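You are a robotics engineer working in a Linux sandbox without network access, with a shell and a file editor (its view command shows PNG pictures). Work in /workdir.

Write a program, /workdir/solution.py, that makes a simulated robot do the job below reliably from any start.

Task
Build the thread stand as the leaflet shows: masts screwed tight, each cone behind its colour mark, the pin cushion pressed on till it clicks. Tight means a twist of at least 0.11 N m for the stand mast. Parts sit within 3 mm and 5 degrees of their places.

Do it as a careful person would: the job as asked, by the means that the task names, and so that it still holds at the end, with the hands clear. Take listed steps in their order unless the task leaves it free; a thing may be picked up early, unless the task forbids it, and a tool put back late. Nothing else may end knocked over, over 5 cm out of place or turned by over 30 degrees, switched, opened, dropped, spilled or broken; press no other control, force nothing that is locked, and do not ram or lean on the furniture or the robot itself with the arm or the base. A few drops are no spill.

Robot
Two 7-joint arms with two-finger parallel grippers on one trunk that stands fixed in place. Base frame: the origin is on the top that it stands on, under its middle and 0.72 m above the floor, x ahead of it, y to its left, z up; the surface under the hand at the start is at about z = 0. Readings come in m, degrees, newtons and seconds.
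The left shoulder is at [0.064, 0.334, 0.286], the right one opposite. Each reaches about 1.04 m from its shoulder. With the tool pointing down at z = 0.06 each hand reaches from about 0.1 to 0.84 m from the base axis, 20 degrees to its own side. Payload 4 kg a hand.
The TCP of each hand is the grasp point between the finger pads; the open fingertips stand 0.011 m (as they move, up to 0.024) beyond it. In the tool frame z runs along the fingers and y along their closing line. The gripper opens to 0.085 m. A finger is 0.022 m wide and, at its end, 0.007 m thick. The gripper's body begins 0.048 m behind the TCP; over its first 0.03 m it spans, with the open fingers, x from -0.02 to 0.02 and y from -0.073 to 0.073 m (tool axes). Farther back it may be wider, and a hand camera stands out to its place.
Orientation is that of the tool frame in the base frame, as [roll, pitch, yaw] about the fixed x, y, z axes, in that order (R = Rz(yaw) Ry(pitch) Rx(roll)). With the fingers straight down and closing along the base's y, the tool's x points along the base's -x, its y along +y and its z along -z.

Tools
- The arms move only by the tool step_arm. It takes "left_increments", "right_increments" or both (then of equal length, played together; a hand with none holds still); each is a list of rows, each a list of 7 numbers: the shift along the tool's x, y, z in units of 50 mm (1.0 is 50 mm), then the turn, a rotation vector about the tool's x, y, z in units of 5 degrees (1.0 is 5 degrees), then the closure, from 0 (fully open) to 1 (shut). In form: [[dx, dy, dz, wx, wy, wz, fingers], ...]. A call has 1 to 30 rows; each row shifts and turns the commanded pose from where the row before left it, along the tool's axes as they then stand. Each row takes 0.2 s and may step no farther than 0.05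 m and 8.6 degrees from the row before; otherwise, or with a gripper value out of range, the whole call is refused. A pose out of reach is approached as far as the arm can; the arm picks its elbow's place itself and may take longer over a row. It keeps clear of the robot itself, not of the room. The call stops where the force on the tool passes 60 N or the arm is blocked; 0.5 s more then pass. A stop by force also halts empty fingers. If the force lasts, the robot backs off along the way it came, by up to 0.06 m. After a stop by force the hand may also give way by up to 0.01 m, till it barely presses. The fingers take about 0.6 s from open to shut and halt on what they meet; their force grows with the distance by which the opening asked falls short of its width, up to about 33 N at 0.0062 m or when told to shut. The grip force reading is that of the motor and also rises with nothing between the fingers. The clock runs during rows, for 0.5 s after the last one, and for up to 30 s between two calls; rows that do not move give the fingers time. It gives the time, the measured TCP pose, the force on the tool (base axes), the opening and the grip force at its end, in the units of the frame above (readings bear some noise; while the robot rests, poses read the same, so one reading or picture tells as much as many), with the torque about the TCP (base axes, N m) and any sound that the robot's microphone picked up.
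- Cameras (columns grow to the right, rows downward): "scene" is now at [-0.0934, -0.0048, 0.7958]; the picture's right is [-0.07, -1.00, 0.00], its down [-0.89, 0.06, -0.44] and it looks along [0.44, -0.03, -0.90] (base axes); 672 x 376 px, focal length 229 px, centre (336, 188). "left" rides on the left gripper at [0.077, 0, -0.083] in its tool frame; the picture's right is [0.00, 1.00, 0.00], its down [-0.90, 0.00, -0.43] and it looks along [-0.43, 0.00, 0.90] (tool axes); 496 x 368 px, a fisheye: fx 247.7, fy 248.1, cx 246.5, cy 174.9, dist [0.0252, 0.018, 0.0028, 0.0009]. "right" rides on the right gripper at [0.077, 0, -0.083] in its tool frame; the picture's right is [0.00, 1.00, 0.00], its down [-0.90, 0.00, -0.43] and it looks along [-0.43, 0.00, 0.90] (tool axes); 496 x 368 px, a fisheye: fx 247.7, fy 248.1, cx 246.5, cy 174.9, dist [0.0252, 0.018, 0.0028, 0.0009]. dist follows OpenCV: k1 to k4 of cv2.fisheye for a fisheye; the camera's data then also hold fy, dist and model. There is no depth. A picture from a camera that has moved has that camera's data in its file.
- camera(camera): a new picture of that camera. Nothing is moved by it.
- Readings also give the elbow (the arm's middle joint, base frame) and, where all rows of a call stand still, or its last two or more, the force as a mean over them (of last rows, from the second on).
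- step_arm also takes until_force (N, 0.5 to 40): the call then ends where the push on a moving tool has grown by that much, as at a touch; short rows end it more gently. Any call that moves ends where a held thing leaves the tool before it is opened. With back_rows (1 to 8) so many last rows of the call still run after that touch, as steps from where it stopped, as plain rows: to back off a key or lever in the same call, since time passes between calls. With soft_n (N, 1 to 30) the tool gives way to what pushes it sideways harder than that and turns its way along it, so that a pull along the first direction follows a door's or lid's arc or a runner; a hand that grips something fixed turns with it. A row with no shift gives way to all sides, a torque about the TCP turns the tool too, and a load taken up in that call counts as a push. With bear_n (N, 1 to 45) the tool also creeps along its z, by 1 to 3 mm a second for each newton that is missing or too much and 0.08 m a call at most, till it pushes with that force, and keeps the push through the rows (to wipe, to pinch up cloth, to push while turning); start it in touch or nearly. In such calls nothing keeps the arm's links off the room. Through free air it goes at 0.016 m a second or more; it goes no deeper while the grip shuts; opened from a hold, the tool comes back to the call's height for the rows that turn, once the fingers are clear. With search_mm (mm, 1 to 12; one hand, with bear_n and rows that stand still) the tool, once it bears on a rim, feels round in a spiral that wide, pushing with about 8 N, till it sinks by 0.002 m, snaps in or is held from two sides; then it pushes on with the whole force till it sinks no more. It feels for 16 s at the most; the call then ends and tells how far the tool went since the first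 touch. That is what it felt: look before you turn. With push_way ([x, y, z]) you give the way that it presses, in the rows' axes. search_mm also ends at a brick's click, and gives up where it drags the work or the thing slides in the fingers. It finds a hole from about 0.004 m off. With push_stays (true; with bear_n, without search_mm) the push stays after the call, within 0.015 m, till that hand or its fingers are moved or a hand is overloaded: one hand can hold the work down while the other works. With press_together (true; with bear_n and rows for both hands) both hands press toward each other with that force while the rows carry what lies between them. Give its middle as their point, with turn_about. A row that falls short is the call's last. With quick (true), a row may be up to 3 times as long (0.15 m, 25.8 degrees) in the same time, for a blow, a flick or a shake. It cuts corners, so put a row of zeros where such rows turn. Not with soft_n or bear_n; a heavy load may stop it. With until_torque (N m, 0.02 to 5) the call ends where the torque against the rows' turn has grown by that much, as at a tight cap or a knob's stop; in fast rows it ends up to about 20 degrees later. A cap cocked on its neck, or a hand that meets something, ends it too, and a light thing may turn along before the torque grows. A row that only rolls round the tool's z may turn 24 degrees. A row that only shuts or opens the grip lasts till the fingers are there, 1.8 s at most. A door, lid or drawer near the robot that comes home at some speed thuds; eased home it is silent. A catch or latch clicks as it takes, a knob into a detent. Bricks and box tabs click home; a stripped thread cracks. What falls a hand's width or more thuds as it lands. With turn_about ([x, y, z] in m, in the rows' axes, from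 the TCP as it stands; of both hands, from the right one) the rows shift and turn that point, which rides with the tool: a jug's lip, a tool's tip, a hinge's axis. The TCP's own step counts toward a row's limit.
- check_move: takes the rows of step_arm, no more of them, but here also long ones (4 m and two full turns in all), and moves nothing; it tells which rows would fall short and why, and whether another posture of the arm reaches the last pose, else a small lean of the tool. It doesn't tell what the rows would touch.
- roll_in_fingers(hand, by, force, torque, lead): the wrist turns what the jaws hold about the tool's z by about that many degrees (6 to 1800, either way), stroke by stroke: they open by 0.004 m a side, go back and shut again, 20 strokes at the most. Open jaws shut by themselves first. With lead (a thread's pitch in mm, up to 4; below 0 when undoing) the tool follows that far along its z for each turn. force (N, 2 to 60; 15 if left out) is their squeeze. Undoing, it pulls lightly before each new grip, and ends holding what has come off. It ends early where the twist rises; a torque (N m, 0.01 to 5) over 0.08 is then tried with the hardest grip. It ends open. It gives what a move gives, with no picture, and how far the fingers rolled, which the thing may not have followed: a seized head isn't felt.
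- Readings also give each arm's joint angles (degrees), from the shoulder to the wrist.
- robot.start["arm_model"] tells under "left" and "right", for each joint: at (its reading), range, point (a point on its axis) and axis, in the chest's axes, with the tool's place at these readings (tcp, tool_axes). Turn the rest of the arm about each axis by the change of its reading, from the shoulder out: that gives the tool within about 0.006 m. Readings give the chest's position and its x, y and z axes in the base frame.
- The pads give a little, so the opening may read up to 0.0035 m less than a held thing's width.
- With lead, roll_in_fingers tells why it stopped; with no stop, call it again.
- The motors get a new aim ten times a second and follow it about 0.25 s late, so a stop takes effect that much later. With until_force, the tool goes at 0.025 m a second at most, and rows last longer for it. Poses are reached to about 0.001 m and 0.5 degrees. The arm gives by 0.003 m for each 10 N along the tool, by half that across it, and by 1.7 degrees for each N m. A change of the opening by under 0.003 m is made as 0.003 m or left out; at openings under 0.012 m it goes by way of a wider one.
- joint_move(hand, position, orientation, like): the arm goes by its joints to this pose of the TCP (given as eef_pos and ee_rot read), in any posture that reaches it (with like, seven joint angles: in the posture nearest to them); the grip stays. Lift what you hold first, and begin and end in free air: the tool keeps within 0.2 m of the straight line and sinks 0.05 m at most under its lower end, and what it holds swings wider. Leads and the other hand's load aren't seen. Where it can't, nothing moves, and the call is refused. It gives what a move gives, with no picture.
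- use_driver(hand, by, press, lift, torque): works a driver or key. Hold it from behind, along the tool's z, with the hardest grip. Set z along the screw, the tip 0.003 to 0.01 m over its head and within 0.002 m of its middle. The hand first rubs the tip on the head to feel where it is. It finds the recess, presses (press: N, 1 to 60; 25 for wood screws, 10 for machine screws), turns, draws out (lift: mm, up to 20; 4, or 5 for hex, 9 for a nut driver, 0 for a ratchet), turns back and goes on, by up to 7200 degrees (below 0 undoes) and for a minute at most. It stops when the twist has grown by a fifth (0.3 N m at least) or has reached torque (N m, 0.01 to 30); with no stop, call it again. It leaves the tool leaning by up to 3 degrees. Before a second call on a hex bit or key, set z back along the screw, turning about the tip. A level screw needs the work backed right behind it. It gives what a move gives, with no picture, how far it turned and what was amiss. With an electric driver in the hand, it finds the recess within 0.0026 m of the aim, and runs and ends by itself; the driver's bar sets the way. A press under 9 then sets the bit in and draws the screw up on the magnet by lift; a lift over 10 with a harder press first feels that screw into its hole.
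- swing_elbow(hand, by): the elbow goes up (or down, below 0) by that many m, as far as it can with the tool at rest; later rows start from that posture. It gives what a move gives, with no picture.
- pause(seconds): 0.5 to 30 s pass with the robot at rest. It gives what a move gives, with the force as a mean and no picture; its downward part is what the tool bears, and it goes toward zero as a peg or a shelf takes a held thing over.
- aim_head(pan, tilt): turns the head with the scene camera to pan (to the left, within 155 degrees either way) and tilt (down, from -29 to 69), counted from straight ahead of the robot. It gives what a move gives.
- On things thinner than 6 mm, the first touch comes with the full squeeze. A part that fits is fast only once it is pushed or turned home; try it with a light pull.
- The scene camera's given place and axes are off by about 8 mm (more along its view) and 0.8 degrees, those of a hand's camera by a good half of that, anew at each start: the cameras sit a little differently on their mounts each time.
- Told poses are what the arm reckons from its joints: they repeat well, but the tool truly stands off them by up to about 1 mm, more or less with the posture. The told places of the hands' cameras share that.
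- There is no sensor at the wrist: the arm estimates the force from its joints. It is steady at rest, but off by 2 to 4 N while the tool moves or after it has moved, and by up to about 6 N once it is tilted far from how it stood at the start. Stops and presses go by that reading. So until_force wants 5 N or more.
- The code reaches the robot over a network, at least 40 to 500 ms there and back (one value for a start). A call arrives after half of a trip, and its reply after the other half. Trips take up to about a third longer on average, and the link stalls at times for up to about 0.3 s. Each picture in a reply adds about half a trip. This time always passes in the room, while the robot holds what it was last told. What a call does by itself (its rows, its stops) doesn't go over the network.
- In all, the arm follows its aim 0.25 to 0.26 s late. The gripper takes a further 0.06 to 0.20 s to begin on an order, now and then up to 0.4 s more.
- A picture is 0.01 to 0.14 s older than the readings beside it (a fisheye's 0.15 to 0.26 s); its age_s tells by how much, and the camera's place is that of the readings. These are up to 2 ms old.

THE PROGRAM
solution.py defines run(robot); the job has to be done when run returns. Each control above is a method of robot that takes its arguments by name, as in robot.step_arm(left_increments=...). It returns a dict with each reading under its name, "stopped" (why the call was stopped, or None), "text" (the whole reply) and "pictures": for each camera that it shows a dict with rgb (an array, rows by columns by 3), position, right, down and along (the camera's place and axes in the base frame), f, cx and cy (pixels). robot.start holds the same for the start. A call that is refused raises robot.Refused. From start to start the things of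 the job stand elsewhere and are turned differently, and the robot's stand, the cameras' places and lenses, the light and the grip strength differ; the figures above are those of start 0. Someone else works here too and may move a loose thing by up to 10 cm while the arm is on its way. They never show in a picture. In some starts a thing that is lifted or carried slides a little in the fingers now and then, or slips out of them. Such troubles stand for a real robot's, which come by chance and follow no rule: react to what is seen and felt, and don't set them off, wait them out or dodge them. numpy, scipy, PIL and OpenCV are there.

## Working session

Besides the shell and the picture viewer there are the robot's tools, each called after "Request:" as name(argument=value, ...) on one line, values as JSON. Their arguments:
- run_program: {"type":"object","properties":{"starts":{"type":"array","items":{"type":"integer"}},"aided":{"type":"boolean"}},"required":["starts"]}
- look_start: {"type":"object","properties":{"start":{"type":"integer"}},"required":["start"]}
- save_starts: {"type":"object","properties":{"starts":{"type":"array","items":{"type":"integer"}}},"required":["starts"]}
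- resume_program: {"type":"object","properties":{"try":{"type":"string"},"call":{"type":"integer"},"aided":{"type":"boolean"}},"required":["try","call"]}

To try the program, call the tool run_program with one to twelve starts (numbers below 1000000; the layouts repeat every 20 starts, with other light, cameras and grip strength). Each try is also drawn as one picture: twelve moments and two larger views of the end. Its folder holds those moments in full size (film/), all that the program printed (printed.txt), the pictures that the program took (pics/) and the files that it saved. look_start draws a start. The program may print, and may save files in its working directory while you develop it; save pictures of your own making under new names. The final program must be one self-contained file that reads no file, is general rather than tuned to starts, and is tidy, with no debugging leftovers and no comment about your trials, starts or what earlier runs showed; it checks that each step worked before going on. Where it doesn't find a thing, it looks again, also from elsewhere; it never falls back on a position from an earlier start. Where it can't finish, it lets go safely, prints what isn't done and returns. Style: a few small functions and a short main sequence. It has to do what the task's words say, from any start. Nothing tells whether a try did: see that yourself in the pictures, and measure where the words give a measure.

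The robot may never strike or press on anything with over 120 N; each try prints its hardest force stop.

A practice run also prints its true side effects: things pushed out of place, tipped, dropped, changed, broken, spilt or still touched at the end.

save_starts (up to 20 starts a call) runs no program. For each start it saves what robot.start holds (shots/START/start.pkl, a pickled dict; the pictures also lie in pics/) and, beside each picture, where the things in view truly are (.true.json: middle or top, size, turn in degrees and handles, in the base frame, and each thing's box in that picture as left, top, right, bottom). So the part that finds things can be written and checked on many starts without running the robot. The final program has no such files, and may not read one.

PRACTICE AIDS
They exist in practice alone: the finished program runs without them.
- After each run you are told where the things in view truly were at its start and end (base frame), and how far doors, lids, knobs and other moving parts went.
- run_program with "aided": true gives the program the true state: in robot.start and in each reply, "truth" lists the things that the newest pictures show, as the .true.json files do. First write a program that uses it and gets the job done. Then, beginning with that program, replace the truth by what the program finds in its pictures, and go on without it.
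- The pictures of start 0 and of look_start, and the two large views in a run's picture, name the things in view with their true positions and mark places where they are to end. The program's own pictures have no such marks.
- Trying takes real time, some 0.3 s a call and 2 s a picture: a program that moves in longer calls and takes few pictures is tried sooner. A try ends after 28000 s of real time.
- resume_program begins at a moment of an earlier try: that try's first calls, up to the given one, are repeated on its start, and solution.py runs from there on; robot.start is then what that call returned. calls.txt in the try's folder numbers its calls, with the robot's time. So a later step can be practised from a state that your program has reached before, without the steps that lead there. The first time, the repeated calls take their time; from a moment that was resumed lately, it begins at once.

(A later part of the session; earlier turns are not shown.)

View /workdir/pics/sheet0.png

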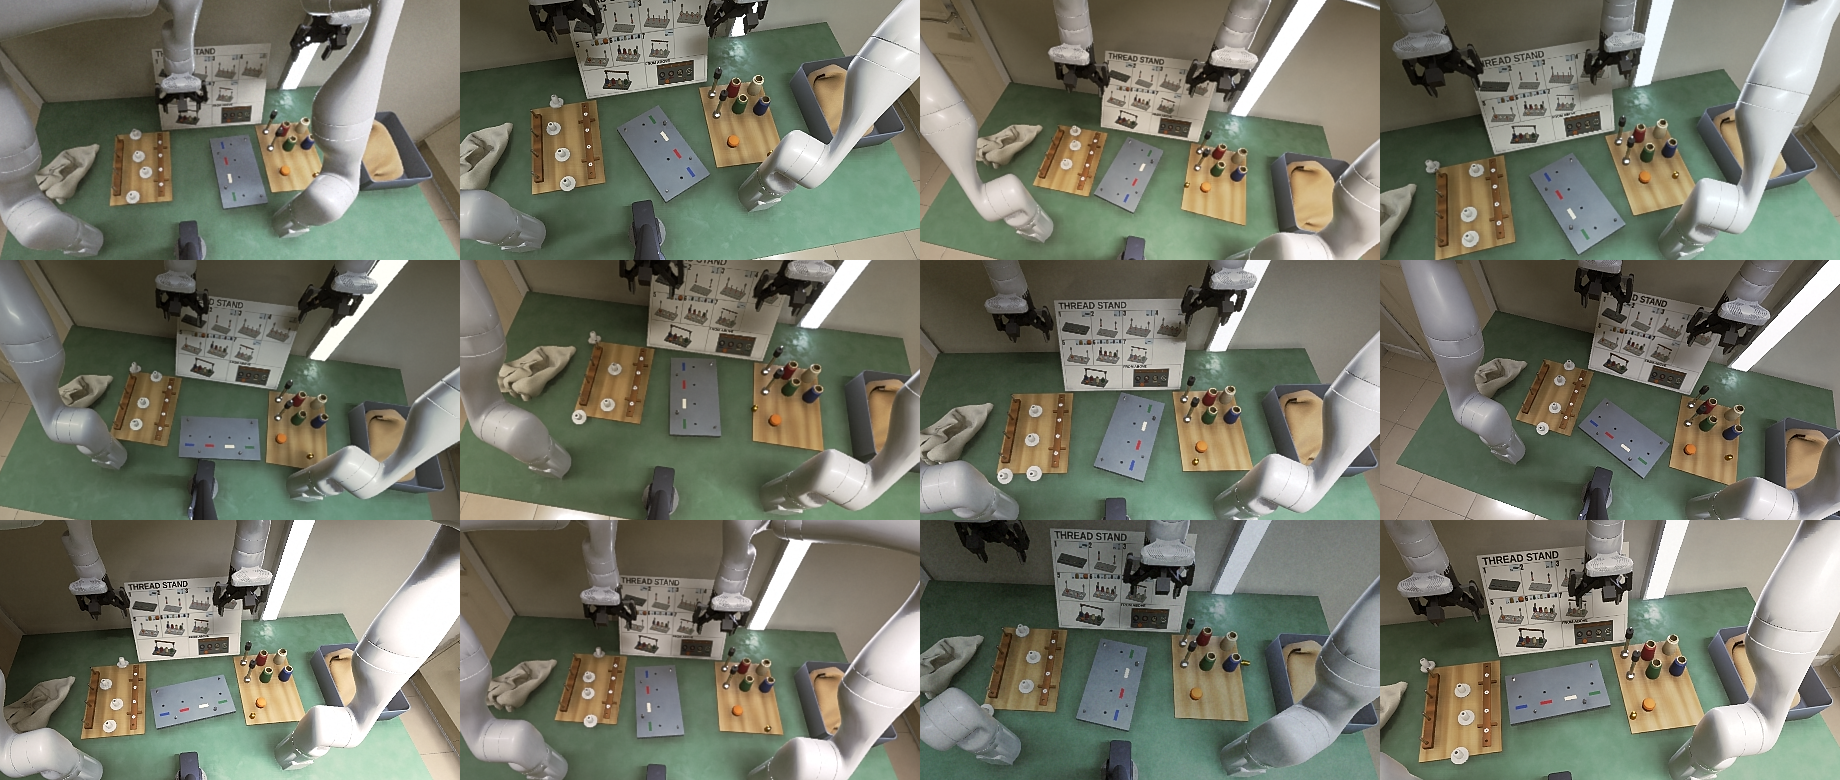

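```bash
cd /workdir; python3 -c "
import cv2,numpy as np
a=cv2.imread('shots/11/pics/000_scene.png')[40:260,200:500]
cv2.imwrite('pics/a.png',cv2.resize(a,None,fx=5,fy=5,interpolation=cv2.INTER_CUBIC))
ims=[cv2.imread(f'shots/{s}/pics/000_{c}.png')[::-1,::-1] for s in [2,11,16] for c in ['left','right']]
cv2.imwrite('pics/b.png',cv2.resize(np.vstack([np.hstack(ims[i*2:i*2+2]) for i in range(3)]),None,fx=1.5,fy=1.5,interpolation=cv2.INTER_CUBIC))
"
```

```text
(no output)
```

View /workdir/pics/a.png

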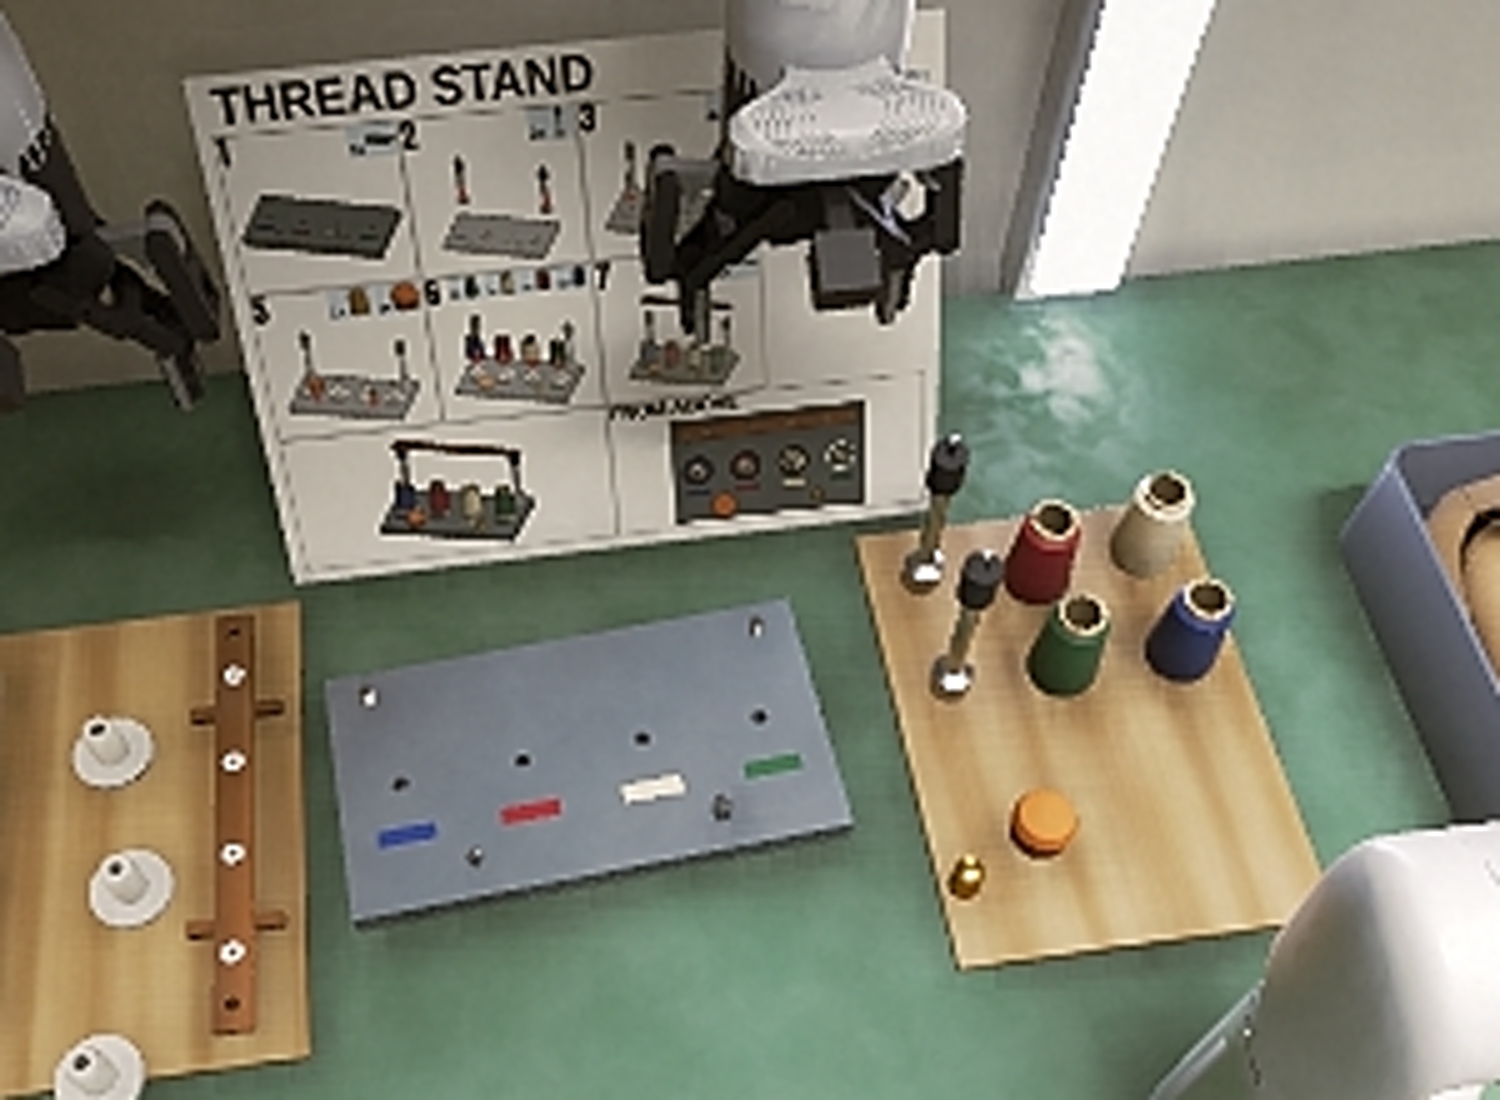

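View /workdir/pics/b.png

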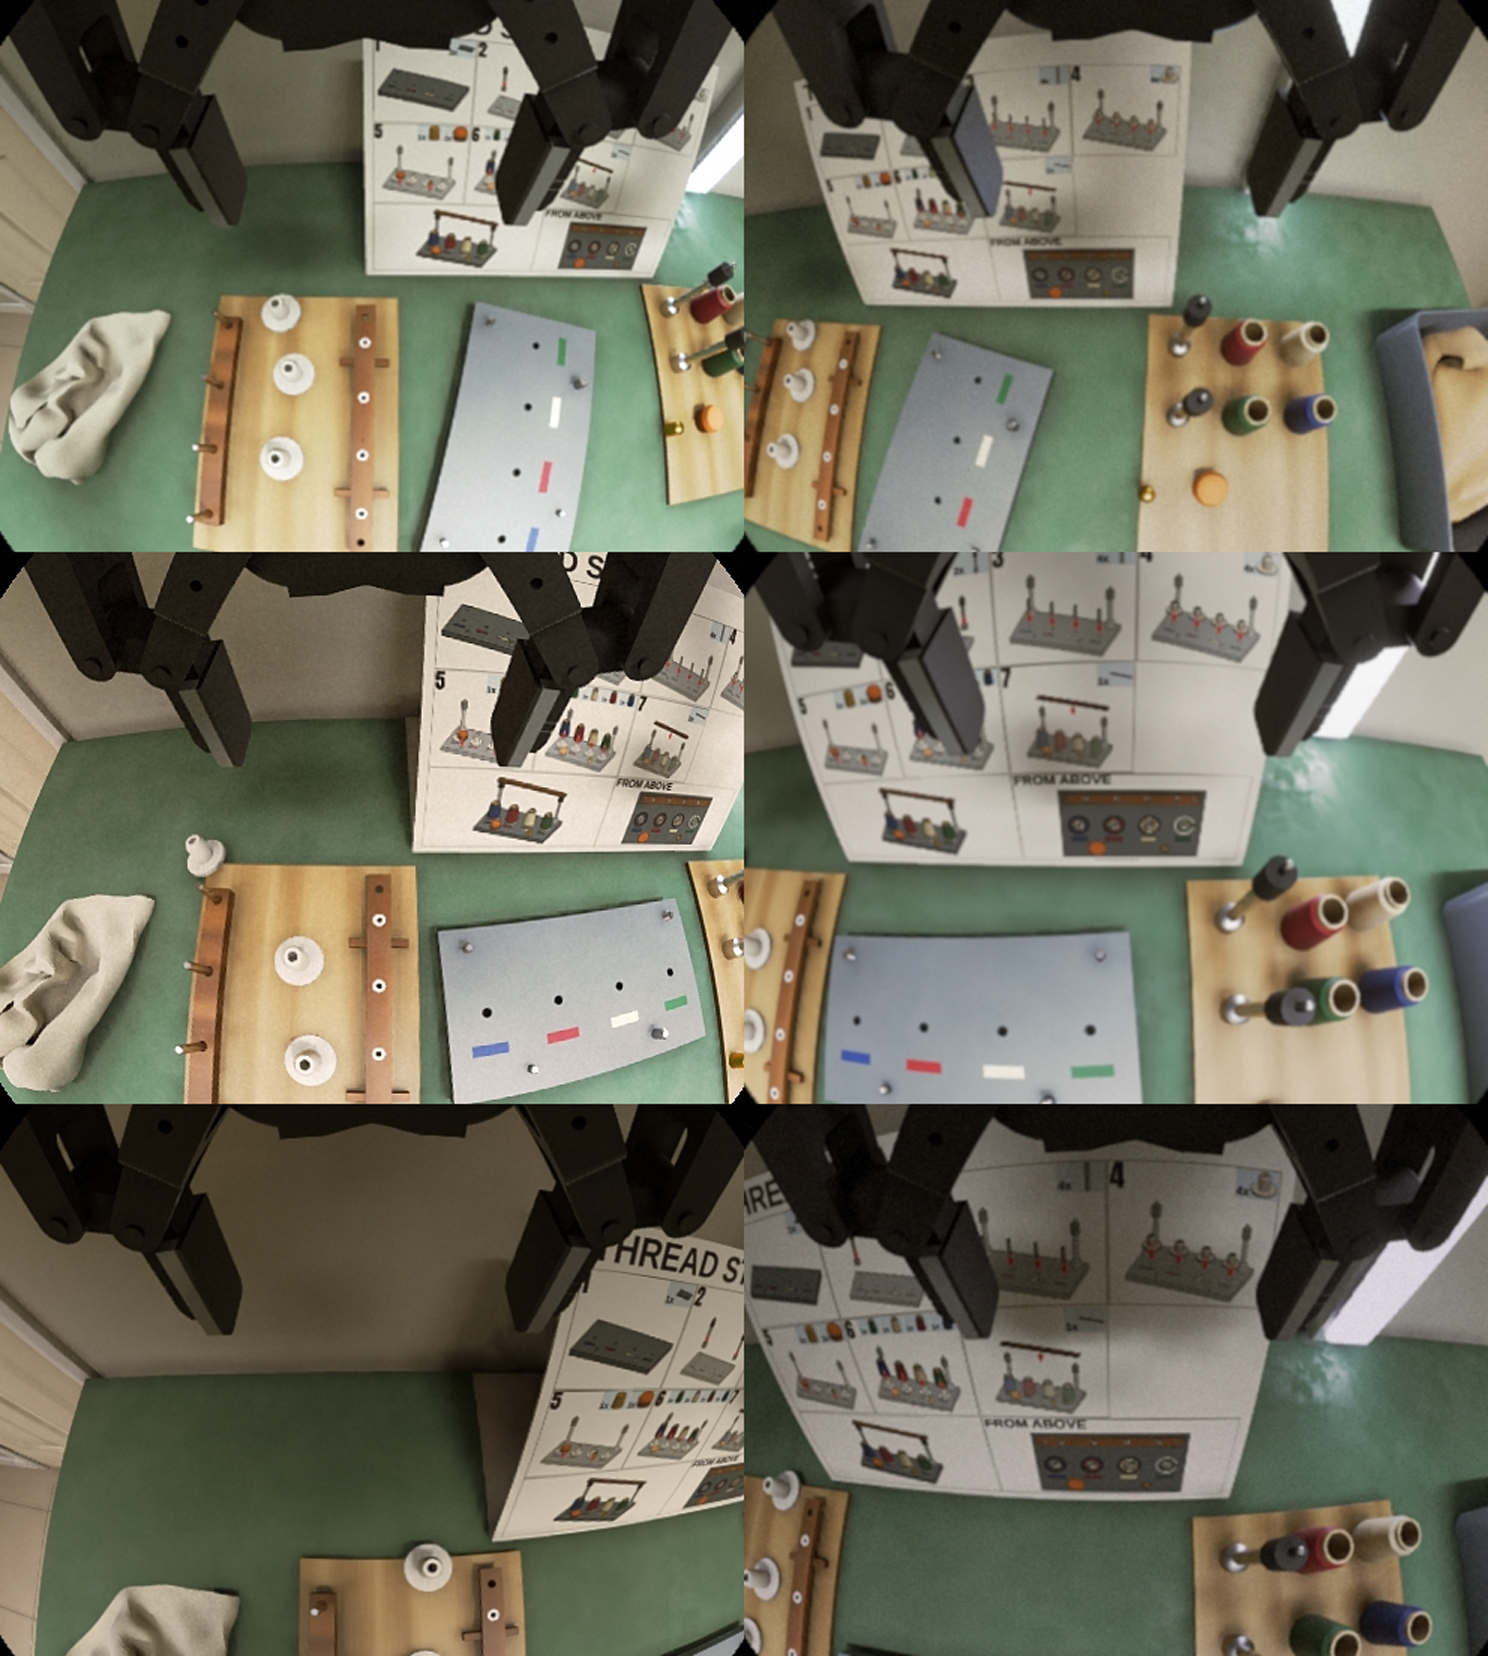

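```bash
cd /workdir; mkdir -p dev; cat > dev/cam.py <<'E'
import numpy as np, json, cv2
def load(path):
    c=json.load(open(path.replace('.png','.json')))
    c={k:(np.array(v) if isinstance(v,list) else v) for k,v in c.items()}
    c['rgb']=cv2.imread(path)[:,:,::-1].copy()
    return c
def ray(c,uv):
    uv=np.asarray(uv,float)
    x=(uv[...,0]-c['cx'])/c['f']; y=(uv[...,1]-c['cy'])/c.get('fy',c['f'])
    if 'dist' in c:
        td=np.hypot(x,y); t=td.copy(); k=c['dist']
        for _ in range(10):
            t2=t*t; t=td/(1+t2*(k[0]+t2*(k[1]+t2*(k[2]+t2*k[3]))))
        s=np.sin(t)/np.maximum(td,1e-9); v=np.stack([x*s,y*s,np.cos(t)],-1)
    else:
        v=np.stack([x,y,np.ones_like(x)],-1); v/=np.linalg.norm(v,axis=-1,keepdims=True)
    return v@np.array([c['right'],c['down'],c['along']])
def proj(c,P):
    v=(np.asarray(P,float)-c['position'])@np.array([c['right'],c['down'],c['along']]).T
    if 'dist' in c:
        r=np.hypot(v[...,0],v[...,1]); t=np.arctan2(r,v[...,2]); k=c['dist']; t2=t*t
        s=t*(1+t2*(k[0]+t2*(k[1]+t2*(k[2]+t2*k[3]))))/np.maximum(r,1e-12)
    else: s=1/v[...,2]
    return np.stack([c['cx']+c['f']*v[...,0]*s,c['cy']+c.get('fy',c['f'])*v[...,1]*s],-1)
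def onz(c,uv,z):
    d=ray(c,uv); return c['position']+d*((z-c['position'][2])/d[...,2])[...,None]
def tri(obs):
    A=np.zeros((3,3));b=np.zeros(3)
    for c,uv in obs:
        d=ray(c,uv); M=np.eye(3)-np.outer(d,d); A+=M; b+=M@c['position']
    return np.linalg.solve(A,b)
E
cd dev; python3 -c "
from cam import *
S=load('../shots/11/pics/000_scene.png');L=load('../shots/11/pics/000_left.png');R=load('../shots/11/pics/000_right.png')
s=lambda x,y:(200+x/5,40+y/5)
print(onz(S,s(297,583),0),onz(S,s(930,515),0))
f=lambda x,y:(495-x/1.5,367-(y-552)/1.5)
print(onz(L,f(413,852),0),onz(R,f(850-744,862),0),onz(R,f(1243-744,863),0))
print(tri([(S,s(262,310)),(L,f(441,682))]))
print(tri([(S,s(603,278)),(L,f(641,702)),(R,f(1002-744,680))]))
print(ray(S,s(185,77)),ray(S,s(943,12)))
"

```

```text
[0.48084835 0.15468092 0.        ] [ 4.75704494e-01 -2.57035306e-01 -1.11022302e-16]
[0.49614373 0.15052776 0.        ] [0.49501357 0.16806597 0.        ] [ 0.49786499 -0.27534092  0.        ]
[0.56186207 0.13857935 0.16213052]
[ 0.57217095 -0.05839697  0.15834867]
[ 0.78833475  0.17777215 -0.58900956] [ 0.76966624 -0.26797189 -0.57955173]
```

```bash
cd /workdir; cat > dev/lib0.py <<'E'
import numpy as np, cv2, json, time
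from scipy.spatial.transform import Rotation as Rot
class Bot:
    def __init__(s,robot):
        s.r=robot; s.last=robot.start; s.grip={'left':0.,'right':0.}
    def pose(s,h):
        return np.array(s.last[h+'_eef_pos']),Rot.from_euler('xyz',s.last[h+'_ee_rot'],degrees=True).as_matrix()
    def rows(s,h,p,R,step=0.04,turn=8.0,g=None):
        p0,R0=s.pose(h)
        if R is None: R=R0
        if g is not None: s.grip[h]=g
        rv=Rot.from_matrix(R0.T@R).as_rotvec()
        n=int(max(1,np.ceil(np.linalg.norm(p-p0)/step),np.ceil(np.degrees(np.linalg.norm(rv))/turn)))
        out=[];Rc=R0
        for i in range(n):
            out.append([*(Rc.T@(p-p0)/n/0.05),*(np.degrees(rv)/n/5),s.grip[h]])
            Rc=Rc@Rot.from_rotvec(rv/n).as_matrix()
        return [[float(x) for x in r] for r in out]
    def move(s,h,p,R=None,step=0.04,g=None,**kw):
        rows=s.rows(h,np.array(p,float),R,step,g=g)
        while rows:
            t=time.time()
            s.last=s.r.step_arm(**{h+'_increments':rows[:30]},**kw); rows=rows[30:]
            print('move',h,np.round(p,4),'->',s.last[h+'_eef_pos'],s.last[h+'_ee_rot'],s.last[h+'_ft_force'],s.last['stopped'],list(s.last.get('pictures',{})),round(time.time()-t,2))
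            if s.last['stopped']: break
        return s.last
    def look(s,c):
        t=time.time()
        r=s.r.camera(camera=c)
        print('cam',c,round(time.time()-t,2))
        return r['pictures'][c]
def down(yaw=0,pitch=0):
    return Rot.from_euler('z',yaw,degrees=True).as_matrix()@Rot.from_euler('y',-pitch,degrees=True).as_matrix()@np.diag([-1.,1,-1])
def campose(cpos,R):
    return np.array(cpos)-R@np.array([0.077,0,-0.083])
E
cat dev/lib0.py > solution.py; cat >> solution.py <<'E'
def run(robot):
    b=Bot(robot)
    print(json.dumps(robot.start.get('truth')))
    r=b.move('left',[0.35,0.35,0.3],down())
    print(r['text']); print(r.keys())
    b.move('right',[0.35,-0.146,0.3],down())
    R=down(0,30)
    for y in [-0.2,-0.1,0.0,0.1]:
        for z,x in [(0.31,0.41),(0.22,0.375)] if y in(-0.2,0.0) else [(0.22,0.375),(0.31,0.41)]:
            b.move('right',campose([x,y,z],R),R); b.look('right')
    for y in [0.06,-0.14]:
        b.move('right',campose([0.37,y,0.16],R),R); b.look('right')
    b.move('right',[0.35,-0.146,0.25],down())
    for p in [[0.33,-0.09,0.13],[0.33,0.05,0.13],[0.33,0.05,0.24],[0.26,-0.3,0.24],[0.24,-0.3,0.11]]:
        b.move('right',p,down()); b.look('right')
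    for p in [[0.25,0.27,0.13],[0.35,0.27,0.13],[0.45,0.27,0.13]]:
        b.move('left',p,down()); b.look('left')
    print(json.dumps(b.r.camera(camera='scene').get('truth')))
E
```

```text
(no output)
```

Request:
run_program(starts=[11], aided=true)

```text
start 11: the program ran to its end; ended at 38 s after 40 calls; force stops 0; side effects: none; picture: runs/003_start11/film.png
truly, at the start (base frame, m): thread stand base middle [0.335, -0.017, 0.018], turned -86.0 degrees; spindle middle [0.22, 0.345, 0.038], turned 90.0 degrees; cone holder middle [0.177, 0.26, 0.024], turned -116.0 degrees; twist cone middle [0.355, -0.39, 0.041], turned 90.0 degrees; spindle middle [0.29, 0.345, 0.038], turned 90.0 degrees; cone holder middle [0.286, 0.247, 0.024], turned -86.0 degrees; twist cone middle [0.423, -0.316, 0.041], turned -61.0 degrees; spindle middle [0.36, 0.345, 0.038], turned 90.0 degrees; cone holder middle [0.377, 0.261, 0.024], turned 171.0 degrees; twist cone middle [0.435, -0.39, 0.041], turned 90.0 degrees; spindle middle [0.43, 0.345, 0.038], turned 90.0 degrees; cone holder middle [0.484, 0.376, 0.022], turned 15.0 degrees; twist cone middle [0.355, -0.315, 0.041], turned 90.0 degrees; thread guide bar middle [0.325, 0.187, 0.019], turned 0.0 degrees; thimble middle [0.224, -0.224, 0.02], turned 107.0 degrees; stand mast middle [0.435, -0.245, 0.077], turned 90.0 degrees
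truly, at the end (base frame, m): thread stand base middle [0.335, -0.017, 0.018], turned -86.0 degrees; spindle middle [0.22, 0.345, 0.038], turned 90.0 degrees; cone holder middle [0.177, 0.26, 0.024], turned -116.0 degrees; twist cone middle [0.355, -0.39, 0.041], turned 90.0 degrees; spindle middle [0.29, 0.345, 0.038], turned 90.0 degrees; cone holder middle [0.286, 0.247, 0.024], turned -86.0 degrees; twist cone middle [0.423, -0.316, 0.041], turned -61.0 degrees; spindle middle [0.36, 0.345, 0.038], turned 90.0 degrees; cone holder middle [0.377, 0.261, 0.024], turned 171.0 degrees; twist cone middle [0.435, -0.39, 0.041], turned 90.0 degrees; spindle middle [0.43, 0.345, 0.038], turned 90.0 degrees; cone holder middle [0.484, 0.376, 0.022], turned 15.0 degrees; twist cone middle [0.355, -0.315, 0.041], turned 90.0 degrees; thread guide bar middle [0.325, 0.187, 0.019], turned 0.0 degrees; thimble middle [0.224, -0.224, 0.02], turned 107.0 degrees; stand mast middle [0.435, -0.245, 0.077], turned 90.0 degrees
[0.35 0.27 0.13] -> [0.3505, 0.2706, 0.13] [179.9, 0.0, -179.7] [-1.1, 0.7, -0.1] None [] 0.95
cam left 0.67
move left [0.45 0.27 0.13] -> [0.4503, 0.2688, 0.1303] [-180.0, -0.2, 179.8] [0.2, 1.0, -0.3] None [] 0.84
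cam left 0.59
[{"name": "thread stand base", "centre": [0.335, -0.017, 0.018], "size": [0.29, 0.16, 0.036], "yaw": -86.0, "tilt": 0, "foot_top_z": [0.0, 0.036]}, {"name": "spindle", "centre": [0.22, 0.345, 0.038], "size": [0.008, 0.008, 0.06], "yaw": 90.0, "tilt": 0, "foot_top_z": [0.008, 0.068]}, {"name": "cone holder", "centre": [0.177, 0.26, 0.024], "size": [0.046, 0.046, 0.032], "yaw": -116.0, "tilt": 0, "foot_top_z": [0.008, 0.04]}, {"name": "twist cone", "centre": [0.355, -0.39, 0.041], "size": [0.044, 0.044, 0.066], "yaw": 90.0, "tilt": 0, "foot_top_z": [0.008, 0.074]}, {"name": "spindle", "centre": [0.29, 0.345, 0.038], "size": [0.008, 0.008, 0.06], "yaw": 90.0, "tilt": 0, "foot_top_z": [0.008, 0.068]}, {"name": "cone holder", "centre": [0.286, 0.247, 0.024], "size": [0.046, 0.046, 0.032], "yaw": -86.0, "tilt": 0, "foot_top_z": [0.008, 0.04]}, {"name": "twist cone", "centre": [0.423, -0.316, 0.041], "size": [0.044, 0.044, 0.066], "yaw": -61.0, "tilt": 0, "foot_top_z": [0.008, 0.074]}, {"name": "spindle", "centre": [0.36, 0.345, 0.038], "size": [0.008, 0.008, 0.06], "yaw": 90.0, "tilt": 0, "foot_top_z": [0.008, 0.068]}, {"name": "cone holder", "centre": [0.377, 0.261, 0.024], "size": [0.046, 0.046, 0.032], "yaw": 171.0, "tilt": 0, "foot_top_z": [0.008, 0.04]}, {"name": "twist cone", "centre": [0.435, -0.39, 0.041], "size": [0.044, 0.044, 0.066], "yaw": 90.0, "tilt": 0, "foot_top_z": [0.008, 0.074]}, {"name": "spindle", "centre": [0.43, 0.345, 0.038], "size": [0.008, 0.008, 0.06], "yaw": 90.0, "tilt": 0, "foot_top_z": [0.008, 0.068]}, {"name": "cone holder", "centre": [0.484, 0.376, 0.022], "size": [0.046, 0.046, 0.032], "yaw": 15.0, "tilt": 17, "foot_top_z": [-0.003, 0.046]}, {"name": "twist cone", "centre": [0.355, -0.315, 0.041], "size": [0.044, 0.044, 0.066], "yaw":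 90.0, "tilt": 0, "foot_top_z": [0.008, 0.074]}, {"name": "thread guide bar", "centre": [0.325, 0.187, 0.019], "size": [0.27, 0.022, 0.006], "yaw": 0.0, "tilt": 0, "foot_top_z": [0.016, 0.022]}, {"name": "thimble", "centre": [0.224, -0.224, 0.02], "size": [0.018, 0.018, 0.023], "yaw": 107.0, "tilt": 0, "foot_top_z": [0.008, 0.031]}, {"name": "stand mast", "centre": [0.435, -0.245, 0.077], "size": [0.025, 0.025, 0.138], "yaw": 90.0, "tilt": 0, "foot_top_z": [0.008, 0.146]}]
```

```bash
cd /workdir; ls runs/003_start11 runs/003_start11/pics; cut -c1-250 runs/003_start11/printed.txt | head -90; head -20 runs/003_start11/calls.txt | cut -c1-300
```

```text
runs/003_start11:
calls.txt
film
film.png
pics
printed.txt
solution.py

runs/003_start11/pics:
000_left.json
000_left.png
000_right.json
000_right.png
000_scene.json
000_scene.png
005_right.json
005_right.png
007_right.json
007_right.png
009_right.json
009_right.png
011_right.json
011_right.png
014_right.json
014_right.png
016_right.json
016_right.png
018_right.json
018_right.png
020_right.json
020_right.png
023_right.json
023_right.png
025_right.json
025_right.png
029_right.json
029_right.png
031_right.json
031_right.png
033_right.json
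033_right.png
036_right.json
036_right.png
038_right.json
038_right.png
040_left.json
040_left.png
043_left.json
043_left.png
045_left.json
045_left.png
046_scene.json
046_scene.png
[{"name": "thread stand base", "centre": [0.335, -0.017, 0.018], "size": [0.29, 0.16, 0.036], "yaw": -86.0, "tilt": 0, "foot_top_z": [0.0, 0.036]}, {"name": "spindle", "centre": [0.22, 0.345, 0.038], "size": [0.008, 0.008, 0.06], "yaw": 90.0, "tilt":
move left [0.35 0.35 0.3 ] -> [0.3498, 0.3502, 0.2999] [179.9, 0.0, 179.9] [-0.9, 0.7, 1.2] None [] 1.9
clock: 3.0
left_eef_pos: [0.3498, 0.3502, 0.2999]
left_ee_rot: [179.9, 0.0, 179.9]
left_ft_force: [-0.9, 0.7, 1.2]
left_ft_torque: [-0.07, -0.1, 0.0]
left_opening: 0.0852
left_gripper_force: 0.2
left_joint angles: [-86.7, 7.7, -88.9, 107.6, 8.2, 72.4, 175.4]
left_elbow: [0.0508, 0.3812, 0.7039]
right_eef_pos: [0.4361, -0.1458, 0.2594]
right_ee_rot: [-180.0, 0.0, -180.0]
right_ft_force: [-0.1, 0.1, 0.0]
right_ft_torque: [-0.04, -0.01, 0.02]
right_opening: 0.0852
right_gripper_force: 0.0
right_joint angles: [-0.9, 21.9, -37.5, 93.4, 14.0, 69.5, 140.4]
right_elbow: [0.213, -0.3391, 0.6778]
left joints allow a turn about the tool's z of: [70.0, -360.0]
chest position: [0.0, -0.0, 0.2858]
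chest axes: [[1.0, 0.0, 0.0], [0.0, 1.0, 0.0], [0.0, 0.0, 1.0]]
head pan, tilt: [-8.2, 61.8]
dict_keys(['stopped', 'text', 'clock', 'left_eef_pos', 'left_ee_rot', 'left_ft_force', 'left_ft_torque', 'left_opening', 'left_gripper_force', 'left_joint angles', 'left_elbow', 'right_eef_pos', 'right_ee_rot', 'right_ft_force', 'right_ft_torque', 'r
move right [ 0.35  -0.146  0.3  ] -> [0.3497, -0.1462, 0.3003] [-180.0, 0.2, -180.0] [0.8, 0.2, -0.5] None [] 0.76
move right [ 0.5182 -0.2     0.2766] -> [0.5183, -0.2004, 0.2757] [179.7, 29.5, 179.7] [-2.4, -0.3, 0.0] None [] 0.98
cam right 0.76
move right [ 0.4832 -0.2     0.1866] -> [0.4835, -0.2001, 0.1861] [-179.7, 30.3, -179.6] [-2.5, 0.1, 1.0] None [] 0.94
cam right 0.62
move right [ 0.4832 -0.1     0.1866] -> [0.4839, -0.1008, 0.187] [-179.9, 30.3, -180.0] [-2.7, -0.2, -0.5] None [] 1.28
cam right 0.63
move right [ 0.5182 -0.1     0.2766] -> [0.5187, -0.1003, 0.2777] [-180.0, 29.8, 179.9] [-1.1, 0.0, 0.6] None [] 0.78
cam right 0.65
move right [0.5182 0.     0.2766] -> [0.5176, 0.0008, 0.2752] [-179.9, 29.7, 180.0] [-0.9, 0.0, 1.6] None [] 0.91
cam right 0.68
move right [0.4832 0.     0.1866] -> [0.4837, -0.0001, 0.1871] [180.0, 30.2, 179.9] [-1.3, 0.1, 0.0] None [] 0.88
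cam right 0.65
move right [0.4832 0.1    0.1866] -> [0.483, 0.1001, 0.1861] [-180.0, 30.0, 179.9] [-0.6, 0.0, -0.3] None [] 0.75
cam right 0.6
move right [0.5182 0.1    0.2766] -> [0.518, 0.0994, 0.2779] [179.7, 30.0, 179.9] [-1.1, -0.2, 0.0] None [] 0.79
cam right 0.59
move right [0.4782 0.06   0.1266] -> [0.4795, 0.0607, 0.1264] [-180.0, 30.0, -179.7] [-2.0, -0.2, 0.4] None [] 1.49
cam right 0.64
move right [ 0.4782 -0.14    0.1266] -> [0.4776, -0.1386, 0.1272] [179.9, 30.1, 179.9] [-1.8, -0.8, -0.5] None [] 1.68
cam right 0.64
move right [ 0.35  -0.146  0.25 ] -> [0.3497, -0.1472, 0.2489] [180.0, 0.1, -179.8] [-0.9, 0.4, 0.7] None [] 1.92
move right [ 0.33 -0.09  0.13] -> [0.3297, -0.0901, 0.1304] [-179.7, -0.2, -180.0] [0.4, -0.3, 0.5] None [] 0.95
cam right 0.64
move right [0.33 0.05 0.13] -> [0.3306, 0.0497, 0.1302] [179.9, 0.2, -179.9] [-0.4, -0.6, -0.8] None [] 0.99
cam right 0.67
move right [0.33 0.05 0.24] -> [0.3307, 0.0497, 0.2403] [180.0, -0.1, 179.9] [-1.6, 0.4, 0.2] None [] 0.86
cam right 0.56
move right [ 0.26 -0.3   0.24] -> [0.2587, -0.3003, 0.2403] [179.9, 0.0, 180.0] [-1.3, 0.0, 1.3] None [] 1.74
cam right 0.73
move right [ 0.24 -0.3   0.11] -> [0.2426, -0.2999, 0.1273] [-179.9, -0.1, 179.9] [-0.1, 0.0, 0.9] None [] 1.09
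cam right 0.53
move left [0.25 0.27 0.13] -> [0.25, 0.2688, 0.1304] [-179.8, -0.2, -179.7] [-1.0, -1.0, 1.5] None [] 1.28
cam left 0.67
move left [0.35 0.27 0.13] -> [0.3505, 0.2706, 0.13] [179.9, 0.0, -179.7] [-1.1, 0.7, -0.1] None [] 0.95
cam left 0.67
move left [0.45 0.27 0.13] -> [0.4503, 0.2688, 0.1303] [-180.0, -0.2, 179.8] [0.2, 1.0, -0.3] None [] 0.84
cam left 0.59
[{"name": "thread stand base", "centre": [0.335, -0.017, 0.018], "size": [0.29, 0.16, 0.036], "yaw": -86.0, "tilt": 0, "foot_top_z": [0.0, 0.036]}, {"name": "spindle", "centre": [0.22, 0.345, 0.038], "size": [0.008, 0.008, 0.06], "yaw": 90.0, "tilt":
1 3.0 s step_arm
2 4.2 s step_arm
3 5.8 s step_arm
4 5.9 s camera
5 7.2 s step_arm
6 7.3 s camera
7 9.2 s step_arm
8 9.3 s camera
9 10.5 s step_arm
10 10.6 s camera
11 11.9 s step_arm
12 12.0 s camera
13 13.4 s step_arm
14 13.4 s camera
15 14.7 s step_arm
16 14.7 s camera
17 16.1 s step_arm
18 16.1 s camera
19 18.6 s step_arm
20 18.6 s camera
```

View /workdir/runs/003_start11/film.png

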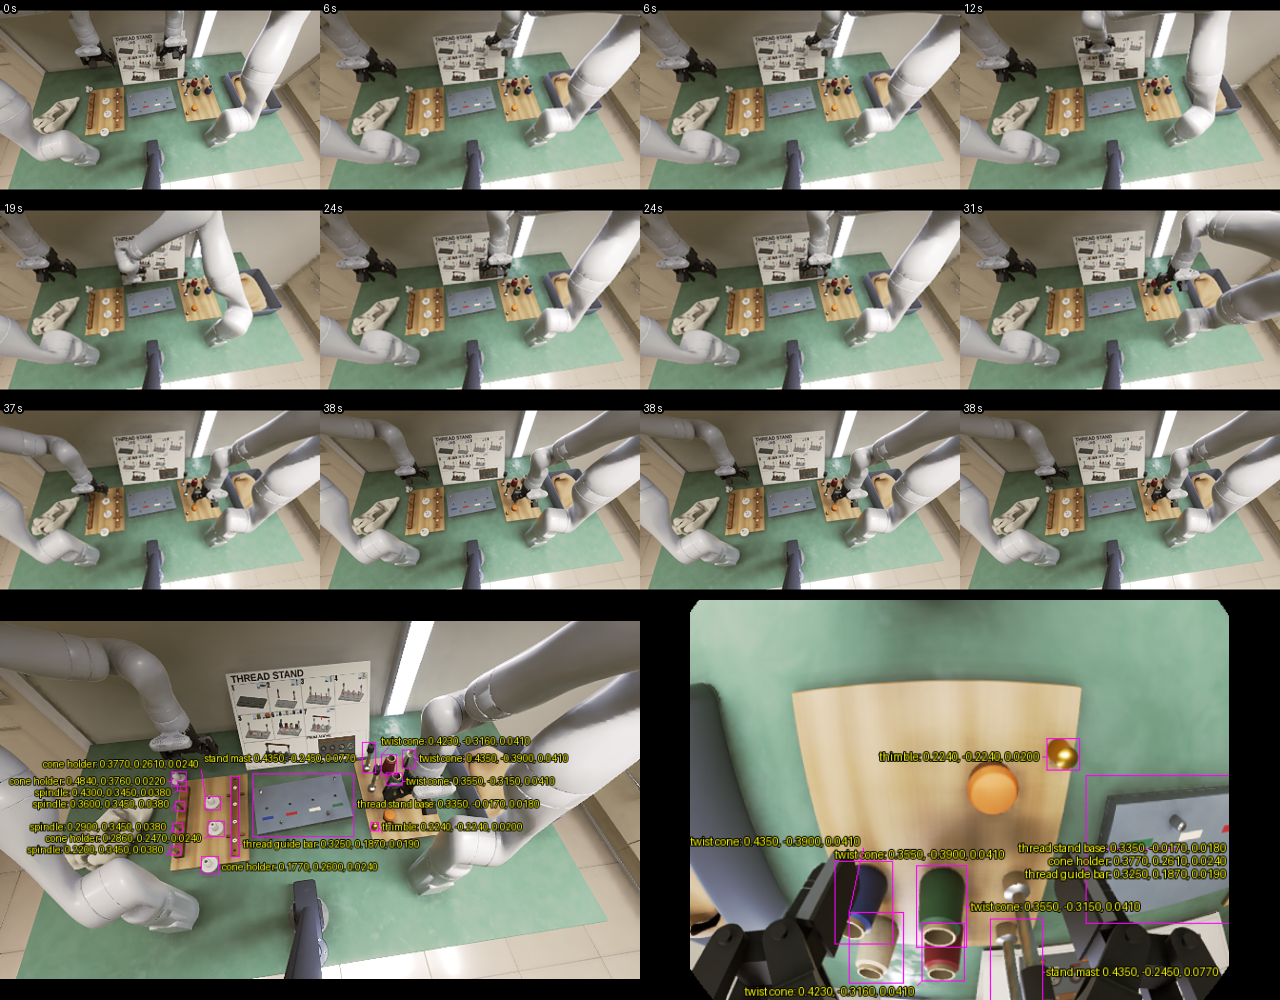

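```bash
cd /workdir; cat > dev/sheet.py <<'E'
import sys,cv2,numpy as np,glob,os
# usage: sheet.py out cols scale files...
out,cols,sc=sys.argv[1],int(sys.argv[2]),float(sys.argv[3])
ims=[]
for f in sys.argv[4:]:
    a=cv2.imread(f)
    if a.shape[1]==496: a=a[::-1,::-1]
    a=cv2.resize(a,None,fx=sc,fy=sc,interpolation=cv2.INTER_CUBIC if sc>=1 else cv2.INTER_AREA)
    cv2.putText(a,os.path.basename(f)[:-4],(4,14),0,0.45,(0,255,255),1)
    ims.append(a)
H=max(a.shape[0] for a in ims);W=max(a.shape[1] for a in ims)
rows=-(-len(ims)//cols)
S=np.zeros((rows*H,cols*W,3),np.uint8)
for i,a in enumerate(ims): S[i//cols*H:i//cols*H+a.shape[0],i%cols*W:i%cols*W+a.shape[1]]=a
cv2.imwrite(out,S)
E
P=runs/003_start11/pics; python3 dev/sheet.py pics/a.png 2 1.8 $P/0{16,20,14,11}_right.png; python3 dev/sheet.py pics/b.png 2 1.8 $P/0{18,09,23,25}_right.png
```

```text
(no output)
```

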